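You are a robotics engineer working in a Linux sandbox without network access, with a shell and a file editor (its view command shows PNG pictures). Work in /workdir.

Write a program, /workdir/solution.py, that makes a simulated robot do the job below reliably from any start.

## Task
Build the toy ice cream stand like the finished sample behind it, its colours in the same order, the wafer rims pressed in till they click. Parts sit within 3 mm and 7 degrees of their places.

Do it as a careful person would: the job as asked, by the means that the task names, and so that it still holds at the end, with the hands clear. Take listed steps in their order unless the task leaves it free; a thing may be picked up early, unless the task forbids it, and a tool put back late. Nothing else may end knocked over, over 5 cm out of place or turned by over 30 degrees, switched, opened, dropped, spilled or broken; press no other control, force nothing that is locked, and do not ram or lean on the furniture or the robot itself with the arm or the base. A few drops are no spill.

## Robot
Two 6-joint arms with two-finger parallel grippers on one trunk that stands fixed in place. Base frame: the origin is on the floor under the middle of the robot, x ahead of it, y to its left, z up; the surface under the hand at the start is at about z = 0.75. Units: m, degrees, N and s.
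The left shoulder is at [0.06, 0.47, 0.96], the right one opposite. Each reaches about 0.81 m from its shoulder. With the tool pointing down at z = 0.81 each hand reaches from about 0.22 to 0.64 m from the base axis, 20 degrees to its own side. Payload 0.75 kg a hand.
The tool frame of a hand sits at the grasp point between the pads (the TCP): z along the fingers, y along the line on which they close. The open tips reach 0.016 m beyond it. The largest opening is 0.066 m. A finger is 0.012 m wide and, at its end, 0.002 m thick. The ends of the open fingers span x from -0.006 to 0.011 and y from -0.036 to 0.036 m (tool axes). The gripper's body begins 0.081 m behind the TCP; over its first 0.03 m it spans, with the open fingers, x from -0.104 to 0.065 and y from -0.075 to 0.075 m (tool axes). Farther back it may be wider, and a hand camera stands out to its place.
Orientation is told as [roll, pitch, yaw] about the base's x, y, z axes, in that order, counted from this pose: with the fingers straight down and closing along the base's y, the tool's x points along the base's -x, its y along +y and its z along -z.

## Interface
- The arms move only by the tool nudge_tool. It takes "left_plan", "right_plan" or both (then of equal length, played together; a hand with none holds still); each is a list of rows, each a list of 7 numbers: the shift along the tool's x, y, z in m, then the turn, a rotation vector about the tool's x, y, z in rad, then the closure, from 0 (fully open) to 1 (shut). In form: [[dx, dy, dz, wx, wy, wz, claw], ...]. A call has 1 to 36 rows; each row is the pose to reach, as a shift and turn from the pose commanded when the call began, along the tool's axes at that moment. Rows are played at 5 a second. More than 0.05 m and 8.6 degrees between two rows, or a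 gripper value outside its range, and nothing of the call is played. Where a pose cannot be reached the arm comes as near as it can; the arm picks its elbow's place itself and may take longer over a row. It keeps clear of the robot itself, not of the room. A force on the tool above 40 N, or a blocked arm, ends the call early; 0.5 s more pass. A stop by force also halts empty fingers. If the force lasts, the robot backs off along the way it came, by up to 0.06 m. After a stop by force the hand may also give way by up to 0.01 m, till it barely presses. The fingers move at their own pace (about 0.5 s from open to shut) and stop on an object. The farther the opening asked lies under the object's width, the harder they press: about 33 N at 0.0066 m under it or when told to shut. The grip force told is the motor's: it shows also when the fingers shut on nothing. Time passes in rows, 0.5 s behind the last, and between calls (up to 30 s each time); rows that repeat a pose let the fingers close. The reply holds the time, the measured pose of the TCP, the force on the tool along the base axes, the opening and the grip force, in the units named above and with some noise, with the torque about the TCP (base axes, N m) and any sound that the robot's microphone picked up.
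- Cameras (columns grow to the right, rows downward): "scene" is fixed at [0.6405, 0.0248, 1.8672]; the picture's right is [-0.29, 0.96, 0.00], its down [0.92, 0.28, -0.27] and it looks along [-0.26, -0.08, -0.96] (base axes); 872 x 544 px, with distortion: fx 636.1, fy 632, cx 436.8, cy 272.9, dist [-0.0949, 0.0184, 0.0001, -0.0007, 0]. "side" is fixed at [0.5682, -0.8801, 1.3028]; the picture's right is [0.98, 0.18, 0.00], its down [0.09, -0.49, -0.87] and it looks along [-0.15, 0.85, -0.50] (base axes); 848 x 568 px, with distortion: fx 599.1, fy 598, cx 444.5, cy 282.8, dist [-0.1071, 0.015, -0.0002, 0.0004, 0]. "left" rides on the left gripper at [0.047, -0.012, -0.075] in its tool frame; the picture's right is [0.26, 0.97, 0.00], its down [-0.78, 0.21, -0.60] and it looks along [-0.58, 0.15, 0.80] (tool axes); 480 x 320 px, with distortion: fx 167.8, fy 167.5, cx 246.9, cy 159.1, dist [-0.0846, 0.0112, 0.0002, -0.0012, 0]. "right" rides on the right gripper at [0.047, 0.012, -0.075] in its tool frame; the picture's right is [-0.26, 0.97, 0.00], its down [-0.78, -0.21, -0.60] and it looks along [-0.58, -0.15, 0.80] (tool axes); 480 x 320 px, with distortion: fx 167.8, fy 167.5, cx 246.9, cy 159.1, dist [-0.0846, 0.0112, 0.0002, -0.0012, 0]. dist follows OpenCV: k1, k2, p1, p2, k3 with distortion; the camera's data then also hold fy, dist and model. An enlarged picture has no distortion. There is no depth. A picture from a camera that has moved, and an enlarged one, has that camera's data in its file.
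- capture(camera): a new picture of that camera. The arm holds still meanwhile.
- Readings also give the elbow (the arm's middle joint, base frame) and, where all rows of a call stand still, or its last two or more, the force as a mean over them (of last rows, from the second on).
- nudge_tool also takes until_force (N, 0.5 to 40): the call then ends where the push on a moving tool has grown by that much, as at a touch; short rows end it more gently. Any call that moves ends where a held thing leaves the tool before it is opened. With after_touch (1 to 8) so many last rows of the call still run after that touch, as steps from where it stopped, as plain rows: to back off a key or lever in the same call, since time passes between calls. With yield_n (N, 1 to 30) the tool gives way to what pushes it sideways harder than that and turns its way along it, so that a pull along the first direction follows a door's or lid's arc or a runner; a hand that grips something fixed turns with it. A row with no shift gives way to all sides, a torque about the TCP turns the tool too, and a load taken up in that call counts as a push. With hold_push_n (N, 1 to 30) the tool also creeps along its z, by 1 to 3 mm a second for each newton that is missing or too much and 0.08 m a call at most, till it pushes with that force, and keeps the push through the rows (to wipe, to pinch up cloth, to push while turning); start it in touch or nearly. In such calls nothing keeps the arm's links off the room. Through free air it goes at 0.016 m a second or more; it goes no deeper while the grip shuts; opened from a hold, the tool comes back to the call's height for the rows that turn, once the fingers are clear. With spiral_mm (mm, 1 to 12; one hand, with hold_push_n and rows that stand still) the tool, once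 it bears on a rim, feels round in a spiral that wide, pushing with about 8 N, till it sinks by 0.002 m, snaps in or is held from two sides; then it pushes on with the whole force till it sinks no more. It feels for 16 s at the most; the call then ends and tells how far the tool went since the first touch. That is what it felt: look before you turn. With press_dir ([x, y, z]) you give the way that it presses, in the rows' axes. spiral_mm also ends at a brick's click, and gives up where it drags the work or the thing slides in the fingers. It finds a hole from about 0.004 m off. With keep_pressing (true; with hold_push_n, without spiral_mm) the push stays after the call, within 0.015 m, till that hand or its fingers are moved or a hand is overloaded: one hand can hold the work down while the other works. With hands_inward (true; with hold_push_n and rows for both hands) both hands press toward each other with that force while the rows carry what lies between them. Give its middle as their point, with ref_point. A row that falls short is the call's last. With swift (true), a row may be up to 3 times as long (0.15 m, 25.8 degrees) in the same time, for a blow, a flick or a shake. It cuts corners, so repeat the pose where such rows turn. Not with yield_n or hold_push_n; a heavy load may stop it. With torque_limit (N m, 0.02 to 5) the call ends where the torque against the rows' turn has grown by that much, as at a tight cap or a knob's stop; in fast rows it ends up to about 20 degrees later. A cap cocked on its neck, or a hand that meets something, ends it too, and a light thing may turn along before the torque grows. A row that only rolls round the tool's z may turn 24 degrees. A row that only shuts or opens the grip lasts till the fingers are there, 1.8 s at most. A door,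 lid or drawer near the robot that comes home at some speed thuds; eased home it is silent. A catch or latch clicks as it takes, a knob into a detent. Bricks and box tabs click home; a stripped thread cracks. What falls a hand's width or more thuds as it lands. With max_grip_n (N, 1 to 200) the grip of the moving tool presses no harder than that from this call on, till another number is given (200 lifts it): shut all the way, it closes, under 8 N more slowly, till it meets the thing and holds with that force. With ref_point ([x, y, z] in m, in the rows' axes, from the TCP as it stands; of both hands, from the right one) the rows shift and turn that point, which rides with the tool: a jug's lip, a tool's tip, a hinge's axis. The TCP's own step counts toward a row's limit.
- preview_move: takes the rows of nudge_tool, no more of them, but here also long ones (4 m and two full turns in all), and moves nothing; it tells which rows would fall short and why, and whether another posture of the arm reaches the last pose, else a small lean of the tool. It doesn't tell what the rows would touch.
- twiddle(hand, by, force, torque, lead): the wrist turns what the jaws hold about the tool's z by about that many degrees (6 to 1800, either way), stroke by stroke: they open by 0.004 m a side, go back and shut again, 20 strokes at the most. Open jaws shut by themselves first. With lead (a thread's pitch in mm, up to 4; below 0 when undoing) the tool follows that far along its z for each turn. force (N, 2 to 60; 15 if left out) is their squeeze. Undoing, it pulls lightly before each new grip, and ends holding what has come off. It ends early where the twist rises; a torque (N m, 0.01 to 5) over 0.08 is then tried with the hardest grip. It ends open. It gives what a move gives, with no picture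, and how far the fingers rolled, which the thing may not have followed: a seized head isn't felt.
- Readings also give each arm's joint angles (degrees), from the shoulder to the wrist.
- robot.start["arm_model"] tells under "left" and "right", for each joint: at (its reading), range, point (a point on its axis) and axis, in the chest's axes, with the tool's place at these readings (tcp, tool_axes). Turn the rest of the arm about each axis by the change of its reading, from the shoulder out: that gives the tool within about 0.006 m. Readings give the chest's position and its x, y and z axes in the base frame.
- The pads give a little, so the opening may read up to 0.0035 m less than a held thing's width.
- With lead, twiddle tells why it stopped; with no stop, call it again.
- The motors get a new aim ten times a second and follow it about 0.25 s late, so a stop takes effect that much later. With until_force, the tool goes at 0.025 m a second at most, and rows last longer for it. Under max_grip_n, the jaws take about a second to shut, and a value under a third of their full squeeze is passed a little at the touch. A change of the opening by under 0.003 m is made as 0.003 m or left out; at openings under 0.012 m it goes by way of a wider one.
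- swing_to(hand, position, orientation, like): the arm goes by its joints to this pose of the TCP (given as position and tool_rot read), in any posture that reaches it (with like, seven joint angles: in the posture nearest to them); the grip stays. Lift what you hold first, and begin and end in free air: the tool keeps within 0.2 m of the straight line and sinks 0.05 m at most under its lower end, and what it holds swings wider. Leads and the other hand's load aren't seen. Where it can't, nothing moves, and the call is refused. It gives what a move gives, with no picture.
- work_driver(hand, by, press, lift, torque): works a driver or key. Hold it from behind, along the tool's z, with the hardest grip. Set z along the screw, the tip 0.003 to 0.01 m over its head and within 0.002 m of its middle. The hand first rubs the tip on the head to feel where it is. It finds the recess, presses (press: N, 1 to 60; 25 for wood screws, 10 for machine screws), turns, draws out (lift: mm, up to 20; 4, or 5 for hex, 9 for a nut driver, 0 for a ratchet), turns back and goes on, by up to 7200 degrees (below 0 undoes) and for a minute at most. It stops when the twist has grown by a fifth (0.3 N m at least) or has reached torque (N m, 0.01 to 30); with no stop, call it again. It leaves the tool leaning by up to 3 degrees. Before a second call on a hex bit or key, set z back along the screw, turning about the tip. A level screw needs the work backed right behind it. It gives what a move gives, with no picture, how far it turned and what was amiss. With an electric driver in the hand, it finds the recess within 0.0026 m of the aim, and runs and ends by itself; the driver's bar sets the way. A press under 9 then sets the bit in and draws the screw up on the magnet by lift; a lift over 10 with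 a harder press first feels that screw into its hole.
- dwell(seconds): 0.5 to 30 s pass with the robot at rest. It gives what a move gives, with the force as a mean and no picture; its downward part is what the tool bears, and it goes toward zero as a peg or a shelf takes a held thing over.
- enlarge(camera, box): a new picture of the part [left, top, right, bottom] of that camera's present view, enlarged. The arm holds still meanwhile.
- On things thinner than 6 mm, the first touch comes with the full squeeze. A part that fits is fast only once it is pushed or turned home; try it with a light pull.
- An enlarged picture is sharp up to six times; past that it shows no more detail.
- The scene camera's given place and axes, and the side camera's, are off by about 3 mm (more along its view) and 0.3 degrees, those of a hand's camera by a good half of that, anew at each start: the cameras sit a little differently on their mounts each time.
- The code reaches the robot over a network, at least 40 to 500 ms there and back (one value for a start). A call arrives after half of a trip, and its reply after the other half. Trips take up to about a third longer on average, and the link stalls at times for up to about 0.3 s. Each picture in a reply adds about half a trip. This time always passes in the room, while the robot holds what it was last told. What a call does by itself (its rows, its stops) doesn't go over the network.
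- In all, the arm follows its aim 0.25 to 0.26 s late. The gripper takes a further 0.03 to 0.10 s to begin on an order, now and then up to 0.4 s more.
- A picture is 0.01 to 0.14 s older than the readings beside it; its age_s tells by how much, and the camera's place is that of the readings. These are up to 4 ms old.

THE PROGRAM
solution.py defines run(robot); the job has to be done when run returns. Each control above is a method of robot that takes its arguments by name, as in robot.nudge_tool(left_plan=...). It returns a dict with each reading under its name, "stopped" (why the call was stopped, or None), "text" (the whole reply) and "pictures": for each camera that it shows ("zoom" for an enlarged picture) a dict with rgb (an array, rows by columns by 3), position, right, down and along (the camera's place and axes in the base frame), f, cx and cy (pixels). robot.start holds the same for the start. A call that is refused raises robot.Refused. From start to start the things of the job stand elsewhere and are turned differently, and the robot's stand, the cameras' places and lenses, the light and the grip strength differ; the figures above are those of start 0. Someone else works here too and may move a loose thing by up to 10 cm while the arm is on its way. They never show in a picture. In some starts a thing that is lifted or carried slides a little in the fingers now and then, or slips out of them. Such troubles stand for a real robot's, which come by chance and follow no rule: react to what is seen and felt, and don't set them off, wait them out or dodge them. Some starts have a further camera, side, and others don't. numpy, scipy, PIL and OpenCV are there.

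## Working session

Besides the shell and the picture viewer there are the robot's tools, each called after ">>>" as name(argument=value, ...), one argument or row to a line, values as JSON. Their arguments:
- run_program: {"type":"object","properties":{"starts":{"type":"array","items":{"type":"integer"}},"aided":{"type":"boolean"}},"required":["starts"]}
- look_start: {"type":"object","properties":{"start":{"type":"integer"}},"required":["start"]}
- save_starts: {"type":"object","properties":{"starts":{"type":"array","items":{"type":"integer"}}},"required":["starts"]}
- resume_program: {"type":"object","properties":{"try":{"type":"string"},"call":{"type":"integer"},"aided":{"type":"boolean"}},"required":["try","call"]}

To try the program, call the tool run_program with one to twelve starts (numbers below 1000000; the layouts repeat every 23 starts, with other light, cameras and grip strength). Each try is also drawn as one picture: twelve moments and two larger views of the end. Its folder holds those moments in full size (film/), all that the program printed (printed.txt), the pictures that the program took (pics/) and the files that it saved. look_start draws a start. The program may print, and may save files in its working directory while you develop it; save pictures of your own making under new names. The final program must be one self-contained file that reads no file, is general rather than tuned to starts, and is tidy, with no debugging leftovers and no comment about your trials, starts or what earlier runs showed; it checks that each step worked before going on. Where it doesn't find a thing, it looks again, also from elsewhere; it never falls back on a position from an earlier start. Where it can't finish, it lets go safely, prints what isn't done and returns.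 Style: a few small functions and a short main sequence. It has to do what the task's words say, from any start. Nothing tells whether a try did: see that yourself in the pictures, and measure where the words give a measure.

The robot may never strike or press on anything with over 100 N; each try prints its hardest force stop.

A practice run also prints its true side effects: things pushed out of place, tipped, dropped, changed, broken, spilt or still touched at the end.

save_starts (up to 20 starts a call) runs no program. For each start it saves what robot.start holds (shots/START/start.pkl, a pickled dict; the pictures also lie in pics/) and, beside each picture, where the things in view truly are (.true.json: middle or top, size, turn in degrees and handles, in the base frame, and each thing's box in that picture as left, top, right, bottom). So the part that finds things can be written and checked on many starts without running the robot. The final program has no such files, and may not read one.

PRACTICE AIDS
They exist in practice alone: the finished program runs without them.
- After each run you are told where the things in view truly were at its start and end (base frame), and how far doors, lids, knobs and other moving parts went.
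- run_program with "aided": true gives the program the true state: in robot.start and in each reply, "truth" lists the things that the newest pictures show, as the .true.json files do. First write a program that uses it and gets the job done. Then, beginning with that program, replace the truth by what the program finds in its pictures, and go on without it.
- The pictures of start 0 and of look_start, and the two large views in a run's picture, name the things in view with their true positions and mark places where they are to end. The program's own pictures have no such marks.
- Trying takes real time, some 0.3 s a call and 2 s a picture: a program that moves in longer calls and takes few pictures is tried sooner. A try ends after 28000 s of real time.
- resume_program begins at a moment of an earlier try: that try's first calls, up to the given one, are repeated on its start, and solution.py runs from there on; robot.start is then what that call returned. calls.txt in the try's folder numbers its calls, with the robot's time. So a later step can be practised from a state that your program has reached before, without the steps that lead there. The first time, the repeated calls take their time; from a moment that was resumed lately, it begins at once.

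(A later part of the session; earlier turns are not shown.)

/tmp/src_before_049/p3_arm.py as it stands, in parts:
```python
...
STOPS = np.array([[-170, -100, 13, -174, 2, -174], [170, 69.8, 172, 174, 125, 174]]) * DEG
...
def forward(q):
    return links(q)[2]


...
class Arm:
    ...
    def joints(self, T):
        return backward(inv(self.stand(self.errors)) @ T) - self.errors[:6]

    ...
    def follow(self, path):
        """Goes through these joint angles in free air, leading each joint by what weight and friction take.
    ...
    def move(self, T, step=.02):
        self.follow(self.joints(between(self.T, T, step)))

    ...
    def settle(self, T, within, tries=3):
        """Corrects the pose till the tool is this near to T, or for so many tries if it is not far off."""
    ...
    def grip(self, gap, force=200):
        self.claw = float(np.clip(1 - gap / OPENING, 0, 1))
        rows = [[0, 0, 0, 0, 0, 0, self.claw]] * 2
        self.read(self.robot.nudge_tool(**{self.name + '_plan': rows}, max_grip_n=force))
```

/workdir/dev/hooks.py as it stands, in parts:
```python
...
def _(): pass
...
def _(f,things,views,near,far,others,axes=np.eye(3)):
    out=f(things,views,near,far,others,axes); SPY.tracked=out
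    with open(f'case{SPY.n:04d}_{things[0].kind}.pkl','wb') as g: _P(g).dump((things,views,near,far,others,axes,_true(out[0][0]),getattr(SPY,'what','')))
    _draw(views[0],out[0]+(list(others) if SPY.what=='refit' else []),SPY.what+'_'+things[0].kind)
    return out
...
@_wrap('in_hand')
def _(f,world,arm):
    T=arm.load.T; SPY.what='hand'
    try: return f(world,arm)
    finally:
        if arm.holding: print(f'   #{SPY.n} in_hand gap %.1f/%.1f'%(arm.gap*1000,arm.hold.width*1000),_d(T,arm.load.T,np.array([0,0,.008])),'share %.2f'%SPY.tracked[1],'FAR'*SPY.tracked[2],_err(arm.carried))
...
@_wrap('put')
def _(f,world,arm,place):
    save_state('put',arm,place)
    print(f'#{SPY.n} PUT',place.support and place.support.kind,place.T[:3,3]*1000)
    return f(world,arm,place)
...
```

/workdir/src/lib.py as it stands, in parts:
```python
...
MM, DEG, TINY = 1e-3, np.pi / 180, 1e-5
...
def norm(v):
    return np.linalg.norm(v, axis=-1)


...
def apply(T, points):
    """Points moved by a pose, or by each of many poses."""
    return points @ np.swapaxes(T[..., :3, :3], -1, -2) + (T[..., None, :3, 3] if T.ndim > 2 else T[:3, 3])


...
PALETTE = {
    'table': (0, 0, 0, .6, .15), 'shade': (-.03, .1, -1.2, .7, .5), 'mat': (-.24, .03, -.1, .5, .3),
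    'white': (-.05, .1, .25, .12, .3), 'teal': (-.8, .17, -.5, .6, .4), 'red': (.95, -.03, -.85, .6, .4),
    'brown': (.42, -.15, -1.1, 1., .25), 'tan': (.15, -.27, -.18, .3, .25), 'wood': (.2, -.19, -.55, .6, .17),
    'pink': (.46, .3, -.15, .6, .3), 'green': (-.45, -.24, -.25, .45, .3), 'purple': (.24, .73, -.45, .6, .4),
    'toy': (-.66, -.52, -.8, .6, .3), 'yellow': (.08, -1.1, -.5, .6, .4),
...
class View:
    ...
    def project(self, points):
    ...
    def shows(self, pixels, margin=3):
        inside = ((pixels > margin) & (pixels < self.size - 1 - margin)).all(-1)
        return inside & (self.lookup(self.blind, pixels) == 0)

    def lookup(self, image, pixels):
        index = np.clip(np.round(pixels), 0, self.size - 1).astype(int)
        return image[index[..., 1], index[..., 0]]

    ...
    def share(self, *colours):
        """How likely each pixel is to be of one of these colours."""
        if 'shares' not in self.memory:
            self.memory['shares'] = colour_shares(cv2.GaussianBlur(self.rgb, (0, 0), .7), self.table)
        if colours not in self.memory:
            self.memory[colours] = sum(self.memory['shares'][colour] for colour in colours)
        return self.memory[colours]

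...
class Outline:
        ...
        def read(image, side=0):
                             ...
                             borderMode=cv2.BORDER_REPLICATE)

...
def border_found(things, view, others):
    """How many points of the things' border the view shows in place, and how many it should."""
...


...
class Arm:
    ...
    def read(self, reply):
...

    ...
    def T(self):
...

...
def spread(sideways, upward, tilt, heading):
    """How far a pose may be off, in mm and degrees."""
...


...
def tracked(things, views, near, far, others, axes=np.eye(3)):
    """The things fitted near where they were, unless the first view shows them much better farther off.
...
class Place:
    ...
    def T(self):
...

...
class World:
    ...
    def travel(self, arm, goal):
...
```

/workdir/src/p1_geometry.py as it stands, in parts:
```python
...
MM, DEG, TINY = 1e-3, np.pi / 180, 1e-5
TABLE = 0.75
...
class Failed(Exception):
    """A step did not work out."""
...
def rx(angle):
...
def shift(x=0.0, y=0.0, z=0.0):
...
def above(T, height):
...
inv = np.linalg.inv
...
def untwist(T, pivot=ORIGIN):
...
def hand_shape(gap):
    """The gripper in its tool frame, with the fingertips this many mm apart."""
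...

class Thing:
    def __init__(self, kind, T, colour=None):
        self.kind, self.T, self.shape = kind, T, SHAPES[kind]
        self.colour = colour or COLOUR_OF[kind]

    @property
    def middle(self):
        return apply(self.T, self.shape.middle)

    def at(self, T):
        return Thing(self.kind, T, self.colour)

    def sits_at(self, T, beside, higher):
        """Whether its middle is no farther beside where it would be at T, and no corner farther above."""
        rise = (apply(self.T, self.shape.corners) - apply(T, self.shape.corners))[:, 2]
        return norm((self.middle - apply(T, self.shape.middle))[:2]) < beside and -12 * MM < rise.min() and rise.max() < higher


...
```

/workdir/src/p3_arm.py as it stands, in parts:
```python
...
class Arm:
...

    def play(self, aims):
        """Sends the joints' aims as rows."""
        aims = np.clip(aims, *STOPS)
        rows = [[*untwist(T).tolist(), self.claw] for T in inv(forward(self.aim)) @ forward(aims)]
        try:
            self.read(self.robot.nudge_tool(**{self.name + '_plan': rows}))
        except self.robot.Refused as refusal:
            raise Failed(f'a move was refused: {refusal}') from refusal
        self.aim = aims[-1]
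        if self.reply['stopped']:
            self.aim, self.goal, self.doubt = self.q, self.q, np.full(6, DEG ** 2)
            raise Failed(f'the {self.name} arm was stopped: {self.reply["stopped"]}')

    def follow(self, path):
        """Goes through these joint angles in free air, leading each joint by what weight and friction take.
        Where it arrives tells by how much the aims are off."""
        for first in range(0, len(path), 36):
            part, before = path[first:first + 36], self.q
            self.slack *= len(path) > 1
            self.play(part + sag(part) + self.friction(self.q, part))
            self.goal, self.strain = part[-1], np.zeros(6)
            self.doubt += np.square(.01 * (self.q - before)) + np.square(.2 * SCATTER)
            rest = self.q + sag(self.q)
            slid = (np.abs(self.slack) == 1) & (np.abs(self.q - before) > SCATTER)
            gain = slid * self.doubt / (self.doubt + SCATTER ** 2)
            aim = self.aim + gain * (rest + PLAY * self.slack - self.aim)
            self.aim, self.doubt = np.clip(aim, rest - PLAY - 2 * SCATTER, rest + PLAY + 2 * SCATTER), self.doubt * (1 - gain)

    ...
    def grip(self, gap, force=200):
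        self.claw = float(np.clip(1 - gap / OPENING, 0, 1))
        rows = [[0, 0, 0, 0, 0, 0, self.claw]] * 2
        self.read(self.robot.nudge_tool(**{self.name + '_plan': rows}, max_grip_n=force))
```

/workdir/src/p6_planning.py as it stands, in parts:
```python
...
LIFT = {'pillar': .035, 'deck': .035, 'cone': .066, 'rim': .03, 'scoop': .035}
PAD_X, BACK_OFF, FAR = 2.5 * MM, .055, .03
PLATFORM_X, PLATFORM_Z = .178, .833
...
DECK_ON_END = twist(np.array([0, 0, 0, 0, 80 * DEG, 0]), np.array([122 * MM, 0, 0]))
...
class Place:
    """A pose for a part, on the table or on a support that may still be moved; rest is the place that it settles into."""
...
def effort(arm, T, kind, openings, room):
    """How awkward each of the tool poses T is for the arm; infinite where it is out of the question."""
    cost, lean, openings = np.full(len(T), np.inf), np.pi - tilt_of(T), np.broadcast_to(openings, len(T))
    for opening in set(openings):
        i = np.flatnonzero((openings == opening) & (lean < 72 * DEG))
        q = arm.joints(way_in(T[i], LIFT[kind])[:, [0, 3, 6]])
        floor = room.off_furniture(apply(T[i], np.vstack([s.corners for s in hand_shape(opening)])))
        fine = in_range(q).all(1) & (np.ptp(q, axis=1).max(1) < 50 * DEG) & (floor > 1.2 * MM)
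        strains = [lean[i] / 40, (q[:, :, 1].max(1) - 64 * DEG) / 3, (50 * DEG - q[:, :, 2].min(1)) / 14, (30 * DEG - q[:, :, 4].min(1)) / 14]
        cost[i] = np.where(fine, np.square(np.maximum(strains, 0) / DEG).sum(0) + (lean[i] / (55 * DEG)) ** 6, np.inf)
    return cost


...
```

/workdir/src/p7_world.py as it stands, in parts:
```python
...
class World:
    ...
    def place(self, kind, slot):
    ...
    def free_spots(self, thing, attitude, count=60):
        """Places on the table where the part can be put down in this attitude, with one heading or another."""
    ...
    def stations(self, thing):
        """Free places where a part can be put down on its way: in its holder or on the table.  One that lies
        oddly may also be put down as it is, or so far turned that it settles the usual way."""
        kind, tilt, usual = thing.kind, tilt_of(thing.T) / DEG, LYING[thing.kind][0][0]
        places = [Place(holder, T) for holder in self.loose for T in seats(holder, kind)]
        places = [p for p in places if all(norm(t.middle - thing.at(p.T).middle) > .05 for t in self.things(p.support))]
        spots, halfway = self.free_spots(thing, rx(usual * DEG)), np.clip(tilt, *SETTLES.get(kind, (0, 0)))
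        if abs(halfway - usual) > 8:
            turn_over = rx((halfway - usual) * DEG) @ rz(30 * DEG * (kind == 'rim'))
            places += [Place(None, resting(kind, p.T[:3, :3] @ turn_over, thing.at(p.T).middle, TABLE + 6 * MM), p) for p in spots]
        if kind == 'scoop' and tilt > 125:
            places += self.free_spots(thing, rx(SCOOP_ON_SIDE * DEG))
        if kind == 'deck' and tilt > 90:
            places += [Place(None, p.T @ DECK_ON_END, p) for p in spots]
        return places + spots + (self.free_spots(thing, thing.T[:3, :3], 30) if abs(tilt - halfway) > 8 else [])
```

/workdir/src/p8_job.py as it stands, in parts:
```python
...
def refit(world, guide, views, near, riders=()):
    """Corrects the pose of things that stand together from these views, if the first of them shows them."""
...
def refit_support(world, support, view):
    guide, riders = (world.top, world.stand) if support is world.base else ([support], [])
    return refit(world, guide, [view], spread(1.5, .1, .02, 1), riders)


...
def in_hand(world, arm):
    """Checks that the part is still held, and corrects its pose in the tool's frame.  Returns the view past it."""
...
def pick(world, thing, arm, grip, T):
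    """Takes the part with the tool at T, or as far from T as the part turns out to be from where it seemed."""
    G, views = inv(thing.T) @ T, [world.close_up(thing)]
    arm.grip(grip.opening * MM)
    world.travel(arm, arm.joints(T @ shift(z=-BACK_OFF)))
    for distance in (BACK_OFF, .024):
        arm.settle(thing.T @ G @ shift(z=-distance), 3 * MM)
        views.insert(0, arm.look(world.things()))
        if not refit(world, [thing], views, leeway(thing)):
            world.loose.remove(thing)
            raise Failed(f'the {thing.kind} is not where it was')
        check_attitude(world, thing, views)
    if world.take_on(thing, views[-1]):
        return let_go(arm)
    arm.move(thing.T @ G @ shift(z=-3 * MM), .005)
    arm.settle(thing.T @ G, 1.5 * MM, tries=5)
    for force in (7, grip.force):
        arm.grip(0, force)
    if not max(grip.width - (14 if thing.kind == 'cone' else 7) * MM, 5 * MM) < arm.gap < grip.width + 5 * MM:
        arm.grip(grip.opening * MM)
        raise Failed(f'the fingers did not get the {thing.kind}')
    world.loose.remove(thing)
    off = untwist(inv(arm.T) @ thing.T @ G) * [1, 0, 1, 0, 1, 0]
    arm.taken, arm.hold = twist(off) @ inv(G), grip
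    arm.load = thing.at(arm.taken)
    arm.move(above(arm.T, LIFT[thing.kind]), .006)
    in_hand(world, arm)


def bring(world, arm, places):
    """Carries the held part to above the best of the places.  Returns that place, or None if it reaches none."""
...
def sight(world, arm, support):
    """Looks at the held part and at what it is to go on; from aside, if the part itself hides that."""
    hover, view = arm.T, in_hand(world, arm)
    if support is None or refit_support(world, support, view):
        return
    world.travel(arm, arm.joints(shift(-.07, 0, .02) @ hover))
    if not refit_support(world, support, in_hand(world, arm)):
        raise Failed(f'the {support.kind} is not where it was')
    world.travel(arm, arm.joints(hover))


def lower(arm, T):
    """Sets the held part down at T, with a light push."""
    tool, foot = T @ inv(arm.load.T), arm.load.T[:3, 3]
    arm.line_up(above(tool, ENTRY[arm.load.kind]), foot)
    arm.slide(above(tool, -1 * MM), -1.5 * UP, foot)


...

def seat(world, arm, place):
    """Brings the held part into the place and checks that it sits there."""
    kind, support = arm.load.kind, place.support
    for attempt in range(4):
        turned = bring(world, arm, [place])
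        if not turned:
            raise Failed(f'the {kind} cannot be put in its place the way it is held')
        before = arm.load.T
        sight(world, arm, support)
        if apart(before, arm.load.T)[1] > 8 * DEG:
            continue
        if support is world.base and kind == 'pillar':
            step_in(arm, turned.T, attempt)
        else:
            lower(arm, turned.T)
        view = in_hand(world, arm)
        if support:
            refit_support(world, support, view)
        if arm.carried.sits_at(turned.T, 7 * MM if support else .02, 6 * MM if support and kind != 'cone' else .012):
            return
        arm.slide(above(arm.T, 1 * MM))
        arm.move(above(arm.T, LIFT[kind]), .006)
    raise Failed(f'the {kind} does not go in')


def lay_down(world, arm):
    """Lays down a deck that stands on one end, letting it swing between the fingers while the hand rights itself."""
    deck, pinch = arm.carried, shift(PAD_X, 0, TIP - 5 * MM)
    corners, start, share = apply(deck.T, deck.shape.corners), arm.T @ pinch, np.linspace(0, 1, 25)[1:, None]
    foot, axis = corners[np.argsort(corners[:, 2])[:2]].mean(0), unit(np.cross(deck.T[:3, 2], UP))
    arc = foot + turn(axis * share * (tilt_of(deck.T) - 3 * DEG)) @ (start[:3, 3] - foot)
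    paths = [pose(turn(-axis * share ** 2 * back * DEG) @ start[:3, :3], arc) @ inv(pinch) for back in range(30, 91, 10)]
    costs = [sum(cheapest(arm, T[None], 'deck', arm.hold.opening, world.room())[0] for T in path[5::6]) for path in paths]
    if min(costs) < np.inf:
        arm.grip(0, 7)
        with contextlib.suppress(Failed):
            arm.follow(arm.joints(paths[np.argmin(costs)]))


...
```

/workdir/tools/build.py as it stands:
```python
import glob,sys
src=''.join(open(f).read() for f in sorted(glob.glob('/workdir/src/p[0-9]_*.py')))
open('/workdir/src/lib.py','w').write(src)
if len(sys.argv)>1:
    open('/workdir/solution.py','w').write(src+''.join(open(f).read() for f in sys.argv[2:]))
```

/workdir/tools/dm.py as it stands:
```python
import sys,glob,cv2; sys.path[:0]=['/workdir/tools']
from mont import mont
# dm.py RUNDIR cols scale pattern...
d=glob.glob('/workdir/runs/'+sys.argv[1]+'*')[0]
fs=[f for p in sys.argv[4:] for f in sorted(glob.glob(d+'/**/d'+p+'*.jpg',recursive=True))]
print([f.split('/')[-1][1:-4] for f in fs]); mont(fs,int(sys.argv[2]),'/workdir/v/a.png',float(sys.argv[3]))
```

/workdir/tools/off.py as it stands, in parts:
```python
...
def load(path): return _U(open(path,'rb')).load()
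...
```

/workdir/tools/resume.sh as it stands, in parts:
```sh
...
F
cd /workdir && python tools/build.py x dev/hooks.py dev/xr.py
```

View /workdir/v/a.png

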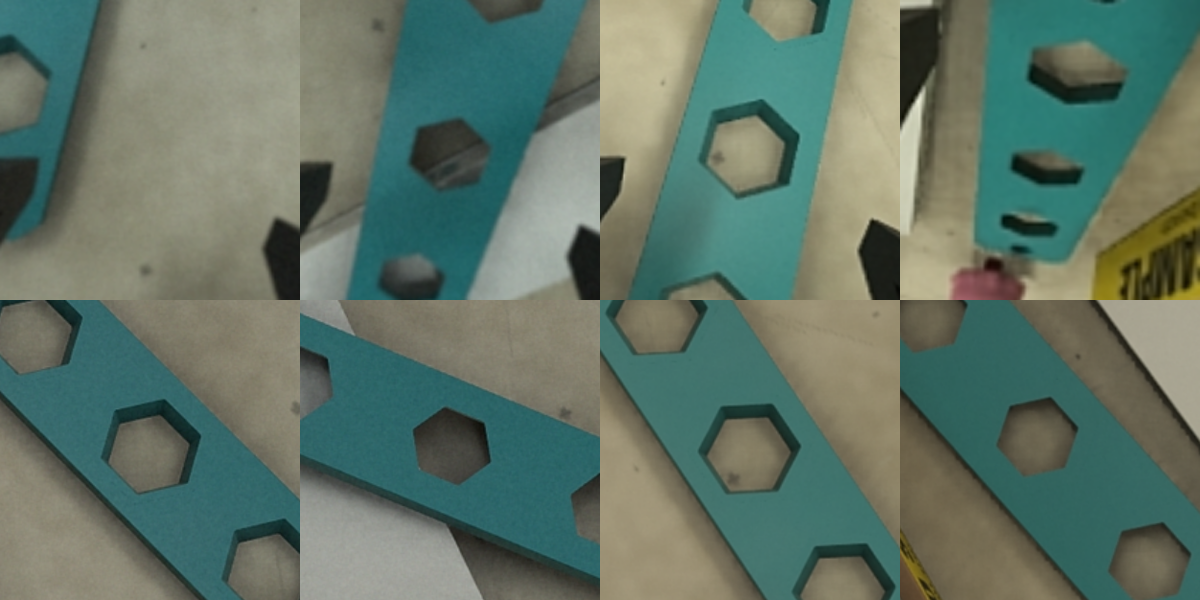

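```bash
cd /workdir && python tools/dm.py 052_start70 2 0.6 0465 0470 0474 0543_hand
```

```text
['0465_hand_deck', '0470_hand_deck', '0474_hand_deck', '0543_hand_deck']
```

View /workdir/v/a.png

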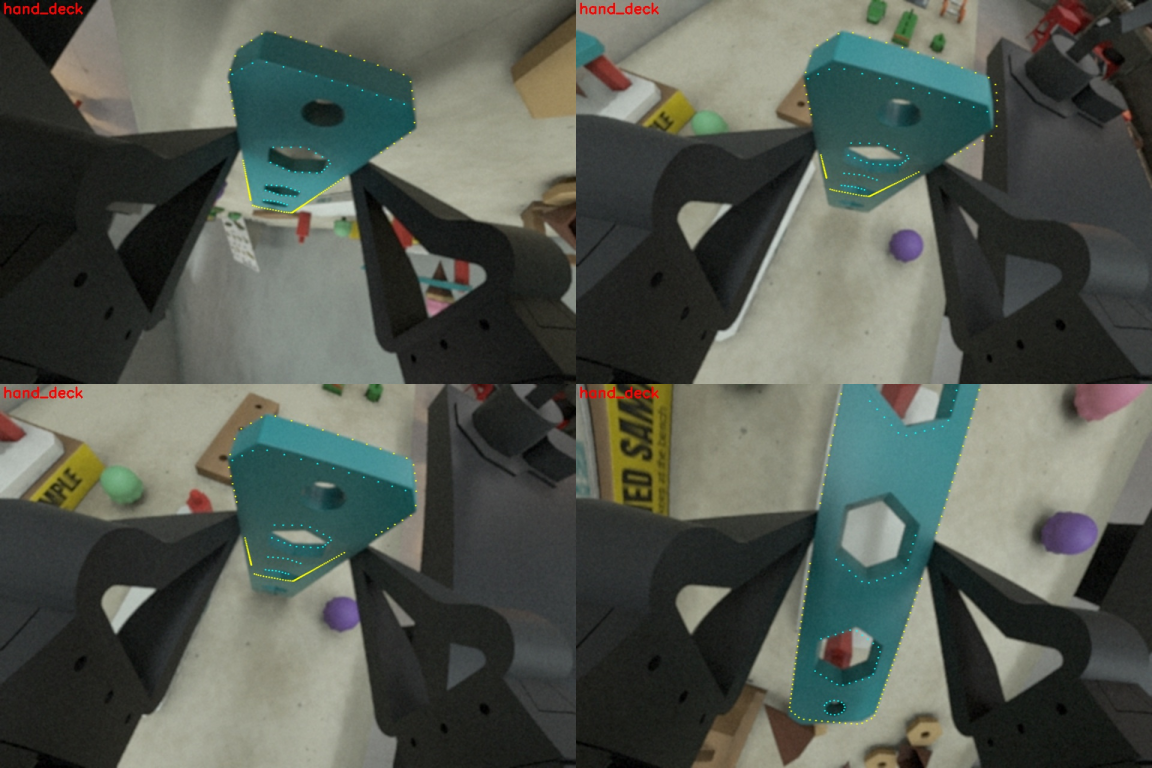

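```bash
cd /workdir && cat > /tmp/a.py <<'E'
exec(open('/workdir/tools/off.py').read())
np.set_printoptions(precision=2,suppress=True)
for f in ['runs/052_start70/case0465_deck.pkl','runs/052_start70/case0470_deck.pkl','runs/052_start70/case0543_deck.pkl']:
    things,views,near,far,others,axes,true,what=load(f); v=views[0]; d=things[0]
    z=0 if (v.eye-d.middle)@d.T[:3,2]<0 else 10
    P=apply(d.T,np.array([(x,21,z) for x in range(-110,111,20)])*MM); px=v.project(P); ok=v.shows(px)
    rel=np.log(v.lookup(v.rgb,px)+3)-np.log(v.table+3)
    print(f,v.table)
    for r,p,o in zip(rel,px,ok):
        if o: print(np.array([r[0]-r[1],r[2]-r[1],r.mean()]),'teal %.2f'%v.lookup(v.share('teal'),p),max(PALETTE,key=lambda c:v.lookup(v.share(c),p)),end=' | ')
    print()
E
python /tmp/a.py
```

```text
runs/052_start70/case0465_deck.pkl [149. 149. 131.]
[-0.57  0.12 -0.26] teal 0.92 teal | [-0.71  0.14 -0.3 ] teal 1.00 teal | [-0.71  0.14 -0.3 ] teal 1.00 teal | [-0.75  0.15 -0.3 ] teal 1.00 teal | [-0.77  0.14 -0.32] teal 1.00 teal | [-0.77  0.15 -0.33] teal 1.00 teal | [-0.8   0.14 -0.35] teal 1.00 teal | [-0.87  0.16 -0.39] teal 1.00 teal | [-0.92  0.14 -0.49] teal 1.00 teal | [-0.87  0.16 -0.68] teal 1.00 teal | [-1.25  0.13 -1.21] teal 1.00 teal | 
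runs/052_start70/case0470_deck.pkl [149. 150. 131.]
[-0.2  -0.02 -0.49] teal 0.01 mat | [-0.27  0.03 -0.54] teal 0.01 mat | [-0.28  0.01 -0.56] teal 0.01 mat | [-0.27  0.04 -0.52] teal 0.01 mat | [-0.34  0.02 -0.6 ] teal 0.03 mat | [-0.35  0.02 -0.6 ] teal 0.05 mat | [-0.38  0.02 -0.67] teal 0.08 mat | [-0.38  0.06 -0.71] teal 0.17 mat | [-0.36  0.05 -0.78] teal 0.14 mat | [-0.37  0.08 -1.01] teal 0.22 mat | [-1.09  0.11 -1.37] teal 1.00 teal | 
runs/052_start70/case0543_deck.pkl [152. 153. 134.]
[-0.88  0.12 -0.99] teal 1.00 teal | [-1.01  0.16 -1.06] teal 1.00 teal | [-1.12  0.13 -1.16] teal 1.00 teal | [-1.25  0.16 -1.32] teal 1.00 teal | [-1.08  0.16 -1.28] teal 1.00 teal | [-0.8   0.16 -1.06] teal 1.00 teal | [-0.56  0.15 -0.65] teal 0.95 teal | [-0.54  0.16 -0.36] teal 0.94 teal | [-0.6   0.16 -0.35] teal 0.99 teal | 
```

```bash
cd /workdir && python - <<'E'
import sys; sys.path.insert(0,'tools'); from sub import sub
sub('src/p3_arm.py',
(("    def play(self, aims):","    def follow(self"),'''    def send(self, rows, aim, **limits):
        """Plays rows that end at this aim of the joints.  Returns why they were stopped, if they were."""
        try:
            self.read(self.robot.nudge_tool(**{self.name + '_plan': [[*row, self.claw] for row in rows]}, **limits))
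        except self.robot.Refused as refusal:
            raise Failed(f'a move was refused: {refusal}') from refusal
        self.aim = aim
        if self.reply['stopped']:
            self.aim, self.goal, self.doubt = self.q, self.q, np.full(6, DEG ** 2)
        return self.reply['stopped']

    def play(self, aims):
        aims = np.clip(aims, *STOPS)
        if stopped := self.send([untwist(T).tolist() for T in inv(forward(self.aim)) @ forward(aims)], aims[-1]):
            raise Failed(f'the {self.name} arm was stopped: {stopped}')

'''),
("""        rows = [[0, 0, 0, 0, 0, 0, self.claw]] * 2
        self.read(self.robot.nudge_tool(**{self.name + '_plan': rows}, max_grip_n=force))
""","""        self.send([[0] * 6] * 2, self.aim, max_grip_n=force)
"""))
sub('src/p7_world.py',
("""        if kind == 'deck' and tilt > 90:
            places += [Place(None, p.T @ DECK_ON_END, p) for p in spots]
""","""        if kind == 'deck' and tilt > 90:
            return [Place(None, p.T @ DECK_ON_END, p) for p in spots] + spots + self.free_spots(thing, rx(np.pi), 30)
"""))
sub('src/p8_job.py',
("""    arm.move(thing.T @ G @ shift(z=-3 * MM), .005)
    arm.settle(thing.T @ G, 1.5 * MM, tries=5)
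""","""    lowest = apply(thing.T @ G, hand_corners(grip.opening))[:, 2].min()
    T = above(thing.T @ G, max(0, TABLE + OFF_TABLE - lowest))
    arm.move(T @ shift(z=-3 * MM), .005)
    arm.settle(T, 1.5 * MM, tries=5)
"""),
('''def lay_down(world, arm):
    """Lays down a deck that stands on one end, letting it swing between the fingers while the hand rights itself."""
''','''def lay_down(world, arm, place):
    """Stands the deck on one end and lays it down, letting it swing between the fingers while the hand rights itself."""
    if not (turned := bring(world, arm, [place])):
        raise Failed('the deck cannot be turned over the way it is held')
    lower(arm, turned.T)
'''),
("""    seat(world, arm, place)
    thing = arm.carried
    if thing.kind == 'deck' and place.rest is not place:
        lay_down(world, arm)
""","""    if arm.load.kind == 'deck' and place.rest is not place:
        lay_down(world, arm, place)
    else:
        seat(world, arm, place)
    thing = arm.carried
"""))
sub('src/p1_geometry.py',
("class Thing:",'''def hand_corners(gap):
    return np.vstack([solid.corners for solid in hand_shape(gap)])


class Thing:'''))
sub('src/p6_planning.py',
("np.vstack([s.corners for s in hand_shape(opening)])","hand_corners(opening)"),
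("(floor > 1.2 * MM)","(floor > OFF_TABLE)"),
("PAD_X, BACK_OFF, FAR = 2.5 * MM, .055, .03","PAD_X, OFF_TABLE, BACK_OFF, FAR = 2.5 * MM, 1.2 * MM, .055, .03"))
sub('dev/hooks.py',("""def _(f,world,arm):
    print(f'#{SPY.n} LAY',arm.q/DEG,'tool %.0f'%(np.arccos(-arm.T[2,2])/DEG)); f(world,arm);""","""def _(f,world,arm,place):
    f(world,arm,place);"""))
E
tools/resume.sh 051_start70/survey0377.pkl 3
```

```text
(no output)
```

>>> resume_program(
  try="051_start70",
  call=377,
  aided=true,
)

```text
start 70: the program ran to its end; ended at 1081 s after 227 calls; force stops 0; side effects: none; picture: runs/053_start70/film.png
truly, at the start (base frame, m): stand base middle [0.507, 0.05, 0.758], turned -90.0 degrees; cone deck middle [0.371, 0.115, 0.755], turned -72.0 degrees; stand pillar middle [0.457, -0.188, 0.79], turned 106.0 degrees; stand pillar middle [0.613, -0.308, 0.79], turned 63.0 degrees; wafer cone middle [0.335, 0.372, 0.767], turned -31.0 degrees; ice cream scoop middle [0.314, -0.137, 0.776], turned 117.0 degrees; wafer cone middle [0.348, 0.166, 0.772], turned -65.0 degrees; ice cream scoop middle [0.635, -0.064, 0.776], turned 22.0 degrees; wafer cone middle [0.552, 0.302, 0.779], turned 84.0 degrees; ice cream scoop middle [0.617, 0.107, 0.776], turned -142.0 degrees; wafer rim middle [0.397, 0.395, 0.758], turned -125.0 degrees; wafer rim middle [0.35, 0.317, 0.758], turned -115.0 degrees; wafer rim middle [0.521, 0.318, 0.759], turned -84.0 degrees; peg board middle [0.537, -0.25, 0.759], turned -90.0 degrees
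truly, at the end (base frame, m): stand base middle [0.507, 0.05, 0.758], turned -90.0 degrees; cone deck middle [0.37, 0.102, 0.755], turned 100.0 degrees; stand pillar middle [0.507, -0.058, 0.794], turned 150.0 degrees; stand pillar middle [0.507, 0.158, 0.794], turned 90.0 degrees; wafer cone middle [0.335, 0.372, 0.767], turned -31.0 degrees; ice cream scoop middle [0.314, -0.137, 0.776], turned 117.0 degrees; wafer cone middle [0.446, 0.45, 0.762], turned -152.0 degrees; ice cream scoop middle [0.635, -0.064, 0.776], turned 22.0 degrees; wafer cone middle [0.552, 0.302, 0.779], turned 84.0 degrees; ice cream scoop middle [0.293, -0.001, 0.776], turned 123.0 degrees; wafer rim middle [0.397, 0.395, 0.758], turned -125.0 degrees; wafer rim middle [0.35, 0.317, 0.758], turned -115.0 degrees; wafer rim middle [0.521, 0.318, 0.759], turned -84.0 degrees; crocodile tail middle [0.324, -0.6, 0.77], turned -94.0 degrees; crocodile back middle [0.427, -0.59, 0.768], turned -88.0 degrees; wheel axle middle [0.307, -0.79, 0.772], turned -86.0 degrees
Trying again: the base is not where it was
Not done: deck 2, cone 1, cone 2, cone 3, rim 1, rim 2, rim 3, scoop 1, scoop 2, scoop 3, click of rim 1, click of rim 2, click of rim 3
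END calls 604 clock 1081.1 cpu 20
```

```bash
cd /workdir && cut -c1-190 runs/053_start70/log.txt | grep -v "^      #.* at\|settle" | head -70
```

```text
      above deck False 0.01
      propped deck 17 edges 0.43  -> 0.78  cpu 1.9
   #417 survey new: [('deck', [447.0, 68.0, 769.0], 171)] missing []
      TRUE base [0.507, 0.05, 0.758] -90.0 pi(108,0,44;0,0) pi(-108,0,44;0,0)
#417 t=760 cpu=8 PICK deck teal [446.7  68.  769. ] tilt 171 left usual [  0   5   0   0  -1 180] w 55.8 tool 9 q [-47.9  48.6  67.3   6.4  58.6  -5.1]
   #422 refit deck [0.  0.1 0.3][ 0.3  0.  -0.1] share 0.99   ERR[ 0.2 -0.1  0.4] -0.5 -
   #424 refit deck [0.  0.  0.1][ 0.  0. -0.] share 1.00   ERR[ 0.2 -0.1  0.5] -0.4 -
   #427 shut (7,) 55.8
   #428 shut (200,) 55.3
   #430 in_hand gap 55.3/55.8 [0.1 0.1 0. ][ 0.5 -0.1  0.1] share 0.98  ERR[0.2 0.1 0.4] 0.6 -
#430 PUT None [370.   96.6 760. ]
   #434 in_hand gap 55.3/55.8 [ 0.2  0.  -0. ][ 0.3 -0.1  0.1] share 1.00  ERR[-0.9 -0.1  0.6] -0.4 -
   #434 lower q [ -49.3   36.1   86.3   -1.7   57.6 -149.3] tool 1
   #438 in_hand gap 55.3/55.8 [-0.  -0.1  0. ][-0.5  0.  -0. ] share 1.00  ERR[ 0.1 -0.1  0.7] -0.3 -
   sits_at True [ 0.6 -0.7  0.6][-0.2  0.2 -0.1]
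   #444 refit deck [ 0.5  0.3 -0.9][ 0.2 -0.4  0.1] share 1.00   ERR[-0.4  0.2 -0.2] -0.2 -
   #446 survey new: [] missing []
      TRUE base [0.507, 0.05, 0.758] -90.0 pi(108,0,44;0,0) pi(-108,0,44;0,0)
#446 t=807 cpu=13 PICK deck teal [371.1  96.3 754.7] tilt 180 left usual [ 68.    5.    0.    0.   -2.5 140. ] w 55.8 tool 40 q [-30.6  28.1 127.2 -98.6  28.4 140.1]
   #451 refit deck [0.2 0.1 0.6][ 0.2 -0.1 -0.1] share 0.97   ERR[-0.2  0.2  0.5] -0.5 -
   #453 refit deck [0.2 0.1 0.2][-0.2  1.  -0. ] share 0.89   ERR[-0.   0.3  0.7] -0.7 -
   #457 shut (7,) 55.6
   #458 shut (200,) 55.3
   #460 in_hand gap 55.3/55.8 [-0.5 -0.   1.5][-0.4 -0.5  0.2] share 0.95  ERR[ 0.8 -1.2 -0. ] -0.2 -
#460 PUT None [387.5  -2.6 870.1]
   #465 lower q [-42.7  15.8 104.7 -83.1  30.7 -78.8] tool 60
   #471 shut (7,) 55.6
#472 laid [ -51.2   46.9   78.1   12.3   80.8 -157.4] tool 29 0.0558 None
   #477 refit deck [0. 0. 0.][-0. -0.  0.] share 0.23  BAD ERR[-28.2 149.3 -11.1] 169.1 -0.4 !!
      above deck False 0.00
   #517 survey new: [('deck', [373.0, 87.0, 755.0], 0)] missing []
      TRUE base [0.507, 0.05, 0.758] -90.0 pi(108,0,44;0,0) pi(-108,0,44;0,0)
#517 t=935 cpu=16 PICK deck teal [372.6  86.5 755. ] tilt 0 left usual [  0.    5.    0.    0.    0.5 -20. ] w 55.8 tool 20 q [-45.4  34.6 101.2 -23.4  28.9  51.7]
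   #521 refit deck [0.  0.  0.1][ 0. -0. -0.] share 0.99   ERR[0.  0.4 0.1] 0.0 -0.5
   #523 refit deck [ 0.1 -0.   0.1][ 0. -0. -0.] share 0.98   ERR[0.1 0.4 0.3] 0.0 -0.5
   #528 shut (7,) 55.8
   #529 shut (200,) 55.3
   #531 in_hand gap 55.3/55.8 [-0.5  0.1  0.1][ 0.5  0.  -0.1] share 0.99  ERR[ 0.6 -0.6  0.2] 0.1 0.0
#531 PUT base [505.6  46.4 817.9]
   #536 in_hand gap 55.3/55.8 [ 0.1 -0.   0.1][-0.1 -0.1  0. ] share 1.00  ERR[ 0.7 -0.5  0.4] 0.1 -0.4
   #536 refit base [-0. -0.  0.][-0. -0.  0.] share 0.00  BAD ERR[-0.9  0.  -0.1] 0.0 -0.1
   #538 in_hand gap 55.3/55.8 [0. 0. 0.][-0. -0. -0.] share 0.98  ERR[ 0.7 -0.5 -0.2] 0.5 0.3
   #538 refit base [ 1.5 -1.9  0. ][ 0.  -0.   0.6] share 0.83 FAR  ERR[ 0.6 -1.9 -0. ] 0.0 0.5
   #539 lower q [-37.2  49.1  49.7 -17.8  68.6  56.8] tool 20
   #544 in_hand gap 55.3/55.8 [-0.2 -0.  -0.1][ 0.1  1.6 -0. ] share 1.00  ERR[ 0.8 -0.1 -0.4] -0.1 -0.3
   #544 refit base [-0.1 -0.   0. ][-0.   0.  -0.6] share 1.00   ERR[ 0.5 -1.9 -0. ] 0.0 -0.1
   sits_at False [ 4.2 -6.1 16.7][-0.  -0.9  0.8]
   #548 in_hand gap 55.3/55.8 [ 0. -0.  0.][-0.1 -0.2  0.1] share 0.98  ERR[ 0.7  0.3 -0. ] -0.6 0.1
   #548 refit base [0. 0. 0.][-0. -0. -0.] share 0.00  BAD ERR[ 0.5 -1.9 -0. ] 0.0 -0.1
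   #550 in_hand gap 55.3/55.8 [ 0.   0.1 -0. ][ 0.1 -0.  -0.1] share 0.98  ERR[ 0.7 -0.1  0.5] -0.4 -0.4
   #550 refit base [0. 0. 0.][-0. -0. -0.] share 0.13  BAD ERR[ 0.5 -1.9 -0. ] 0.0 -0.1
Trying again: the base is not where it was
   #554 lower q [ -53.2   50.5   60.8    7.6   87.9 -155.4] tool 21
      above deck False 0.00
   #604 survey new: [('deck', [369.0, 98.0, 755.0], 0)] missing []
      TRUE base [0.507, 0.05, 0.758] -90.0 pi(108,0,44;0,0) pi(-108,0,44;0,0)
Not done: deck 2, cone 1, cone 2, cone 3, rim 1, rim 2, rim 3, scoop 1, scoop 2, scoop 3, click of rim 1, click of rim 2, click of rim 3
```

```bash
cd /workdir; python tools/dm.py 053_start70 2 0.6 0536_refit 0538_refit 0544_refit 0550_refit
```

```text
['0536_refit_base', '0538_refit_base', '0544_refit_base', '0550_refit_base']
```

View /workdir/v/a.png

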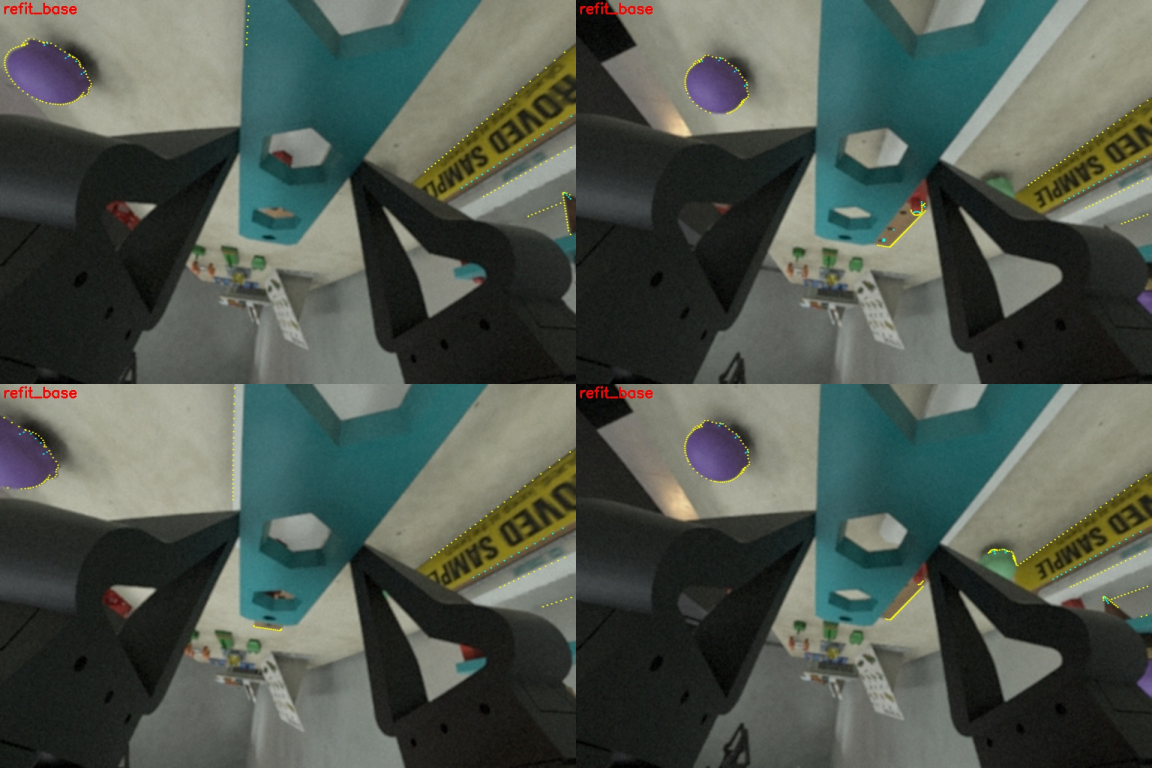

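```bash
cd /workdir && export OMP_NUM_THREADS=1 OPENBLAS_NUM_THREADS=1; cat > /tmp/a.py <<'E'
exec(open('/workdir/tools/off.py').read())
out=[]
for f in sorted(glob.glob('runs/03[6-9]*/case*')+glob.glob('runs/049*/case*')+glob.glob('runs/05[1-3]*/case*')):
    if not f.endswith(('base.pkl','deck.pkl','rack.pkl','board.pkl')): continue
    try: things,views,near,far,others,axes,true,what=load(f)
    except Exception as e: continue
    if what!='refit' or near[0]>.0016 or not true: continue
    h,t=border_found(things,views[0],others)
    found,share,farr=tracked(things,views,near,far,others)
    ok=share>(.55 if farr else .35)
    e0=norm((things[0].middle-true[0])[:2])*1e3; e1=norm((found[0].middle-true[0])[:2])*1e3
    out.append((t,share,farr,ok,e0,e1,len(things),things[0].kind=='base'))
out=np.array(out,float); np.save('/tmp/sup.npy',out)
for b in (1,0):
  for lo,hi in((0,15),(15,25),(25,40),(40,60),(60,100),(100,200),(200,999)):
    m=(out[:,0]>lo)&(out[:,0]<=hi)&(out[:,7]==b); o=out[m&(out[:,3]>0)]
    if m.sum(): print(b,lo,hi,'n',m.sum(),'ok',len(o),'far',o[:,2].sum(),'before %.2f %.1f after %.2f %.1f'%(o[:,4].mean(),o[:,4].max(),o[:,5].mean(),o[:,5].max()) if len(o) else '')
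E
time python /tmp/a.py
```

```text
1 0 15 n 25 ok 4 far 1.0 before 0.75 1.0 after 1.31 3.0
1 15 25 n 13 ok 10 far 0.0 before 0.78 1.9 after 0.66 1.9
1 25 40 n 50 ok 34 far 0.0 before 0.70 1.7 after 0.72 1.7
1 40 60 n 50 ok 48 far 0.0 before 0.76 2.4 after 0.73 2.0
1 60 100 n 87 ok 81 far 0.0 before 0.87 3.3 after 0.67 2.0
1 100 200 n 64 ok 61 far 0.0 before 0.76 2.5 after 0.66 1.8
1 200 999 n 1 ok 1 far 0.0 before 0.53 0.5 after 0.20 0.2
0 0 15 n 1 ok 1 far 0.0 before 1.08 1.1 after 0.64 0.6
0 15 25 n 30 ok 29 far 0.0 before 1.21 2.9 after 0.75 1.5
0 25 40 n 34 ok 33 far 1.0 before 1.11 2.7 after 0.95 4.0
0 40 60 n 44 ok 42 far 2.0 before 1.19 9.4 after 0.90 2.7
0 60 100 n 205 ok 205 far 1.0 before 1.20 6.1 after 0.93 4.5
0 100 200 n 285 ok 285 far 0.0 before 1.06 4.3 after 0.80 2.9
0 200 999 n 190 ok 190 far 0.0 before 0.94 4.5 after 0.75 2.0
real	2m28.720s
user	2m20.222s
sys	0m7.492s
```

```bash
cd /workdir && python - <<'E'
import sys; sys.path.insert(0,'tools'); from sub import sub
sub('src/p8_job.py',
("""    return refit(world, guide, [view], spread(1.5, .1, .02, 1), riders)
""","""    in_sight = border_found(guide, view, world.things(*guide))[1] > 20
    return in_sight and refit(world, guide, [view], spread(1.5, .1, .02, 1), riders)
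"""),
(("    hover, view = arm.T, in_hand(world, arm)","def lower("),"""    hover, view = arm.T, in_hand(world, arm)
    if support is None or refit_support(world, support, view):
        return
    for aside in (.07, .13):
        world.travel(arm, arm.joints(shift(-aside, 0, .3 * aside) @ hover))
        if refit_support(world, support, in_hand(world, arm)):
            return world.travel(arm, arm.joints(hover))
    raise Failed(f'the {support.kind} is not where it was')


"""))
E
sed -n '/^#199/,/^#259/p' runs/051_start69/log.txt | cut -c1-260; sed -n '/^#264/,/^#337/p' runs/051_start72/log.txt | cut -c1-300
```

```text
#199 t=363 cpu=79 PICK deck teal [540.8  10.4 762.6] tilt 17 right IMPROV [-104.     5.    -8.     0.    -2.3  -28.4] w 57.8 tool 31 q [ 27.7  62.1  46.5  33.6  70.9 -53.1]
      settle [ 3.6 -2.6  5.1][ 0.1 -0.  -0.2] [-0.2 -1.5 -4. ][-0.   0.1 -0.3] [-0.4 -1.1 -2.6][-0.   0.2 -0.1]
   #205 refit deck [19.2 -1.5 -0.6][ 2.8  6.4 -0.7] share 0.63 FAR  ERR[ -5.4 -70.9   7. ] -156.1 - !!
      propped deck 2 edges 0.28 ERR[ -5.4 -70.9   7. ] -156.1 - !! cpu 0.6
      HELD [-17.3 -12.6  30.6][-2.7 -6.3  0.6] [-17.3 -12.6  30.6][-2.7 -6.3  0.6] q [ 24.8  56.5  48.8  33.   75.2 -53.6] want [ 23.8  78.2  13.1  36.6  91.3 -44. ] F [-5.5 -2.5 -1. ]
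Trying again: a move was refused: row 2 steps farther than a row can; nothing moved
   #210 survey new: [] missing []
      TRUE base [0.456, 0.017, 0.758] -91.0 pi(108,-0,44;0,0) pi(-108,0,44;0,0)
Trying again: no part that is needed is found within reach
      above deck False 0.00
      propped scoop 17 edges 0.67 ERR[-0.2  0.2  0. ] 0.0 - cpu 1.5
   sits_at False [ 40.2 -12.7  39.4][ 100.2    8.  -138.6]
   sits_at False [ 13.7 -14.6  47.1][ 121.7    9.7 -121.6]
   #259 survey new: [('deck', [566.0, 79.0, 755.0], 0), ('scoop', [628.0, -230.0, 776.0], 0), ('scoop', [390.0, -232.0, 776.0], 0), ('scoop', [603.0, -410.0, 776.0], 0), ('cone', [421.0, 390.0, 761.0], 71), ('cone', [321.0, 336.0, 762.0], 72), ('cone', [459.0,
      TRUE base [0.456, 0.017, 0.758] -91.0 pi(108,-0,44;0,0) pi(-108,0,44;0,0)
#259 t=470 cpu=123 PICK deck teal [565.6  79.2 755. ] tilt 0 left usual [-34   5   0   0  -1 -30] w 55.8 tool 30 q [-26.1  63.   46.4 -31.2  64.6  83.4]
#264 t=481 cpu=88 PICK deck teal [623.  16. 755.] tilt 0 left IMPROV [-78.4   5.    2.1   0.   -2.5 -41.1] w 56.3 tool 41 q [-25.3  65.1  46.8 -39.9  50.1  78. ]
   #269 refit deck [ 0.2 -0.9  0. ][ 0.   0.  -0.1] share 0.98   ERR[-0.3 -1.4  0.1] -180.0 - !!
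   #271 refit deck [0.1 0.  0. ][ 0.  -0.  -0.1] share 0.97   ERR[-0.3 -1.4  0.1] -180.0 - !!
      HELD [5.2 7.7 8. ][-0.4 -0.4  0.6] [5.5 4.5 7.9][-0.5 -0.7  0.5] [5.8 2.2 7.5][-0.8 -0.4  0.8] q [-24.8  65.1  45.6 -40.2  50.5  77.5] want [-25.3  65.4  46.1 -39.8  50.4  77.8] F [-8.3  6.1 11.4]
Trying again: the left hand is held up
   FIND_STAND [-6.5  2.3 -0. ][0.  0.  2.6] ERR[-0.2  0.3 -0.1] 0.0 -0.1
   #281 survey new: [] missing []
      TRUE base [0.533, 0.013, 0.758] -85.0 pi(-108,0,44;0,0) pi(107,-0,44;0,0)
#281 t=514 cpu=106 PICK deck teal [623.3  15.1 755.1] tilt 0 left IMPROV [-95.8   5.    2.2   0.   -2.3 -28.6] w 56.4 tool 29 q [-27.   67.2  37.2 -22.3  59.8  63. ]
   #286 refit deck [0.1 0.1 0. ][-0.  -0.   1.2] share 0.83   ERR[-1.   5.4  0.1] -180.0 - !!
      propped deck 2 edges 0.68 ERR[-1.   5.4  0.1] -180.0 - !! -> 0.87 ERR[ 0.3 -0.7  1.2] -179.1 - !! cpu 0.6
Trying again: the deck lies otherwise than it seemed
      above deck False 0.00
      propped scoop 17 edges 0.68 ERR[-0.4 -1.7 -0.2] 0.0 - cpu 0.0
   #337 survey new: [('deck', [625.0, 9.0, 755.0], 0), ('scoop', [644.0, -161.0, 776.0], 0), ('scoop', [426.0, -324.0, 776.0], 0), ('scoop', [340.0, -171.0, 776.0], 0), ('cone', [618.0, 247.0, 761.0], 72), ('cone', [450.0, 141.0, 762.0], 72), ('cone', [347.0, 364.0, 762.0], 72), ('rim', [284.0, 406.
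      TRUE base [0.533, 0.013, 0.758] -85.0 pi(-108,0,44;0,0) pi(107,-0,44;0,0)
#337 t=623 cpu=154 PICK deck teal [624.6   8.6 755. ] tilt 0 left usual [-92.    5.    0.    0.   -2.5 -40. ] w 55.8 tool 40 q [-25.   64.5  47.4 -38.9  51.1  78.4]
```

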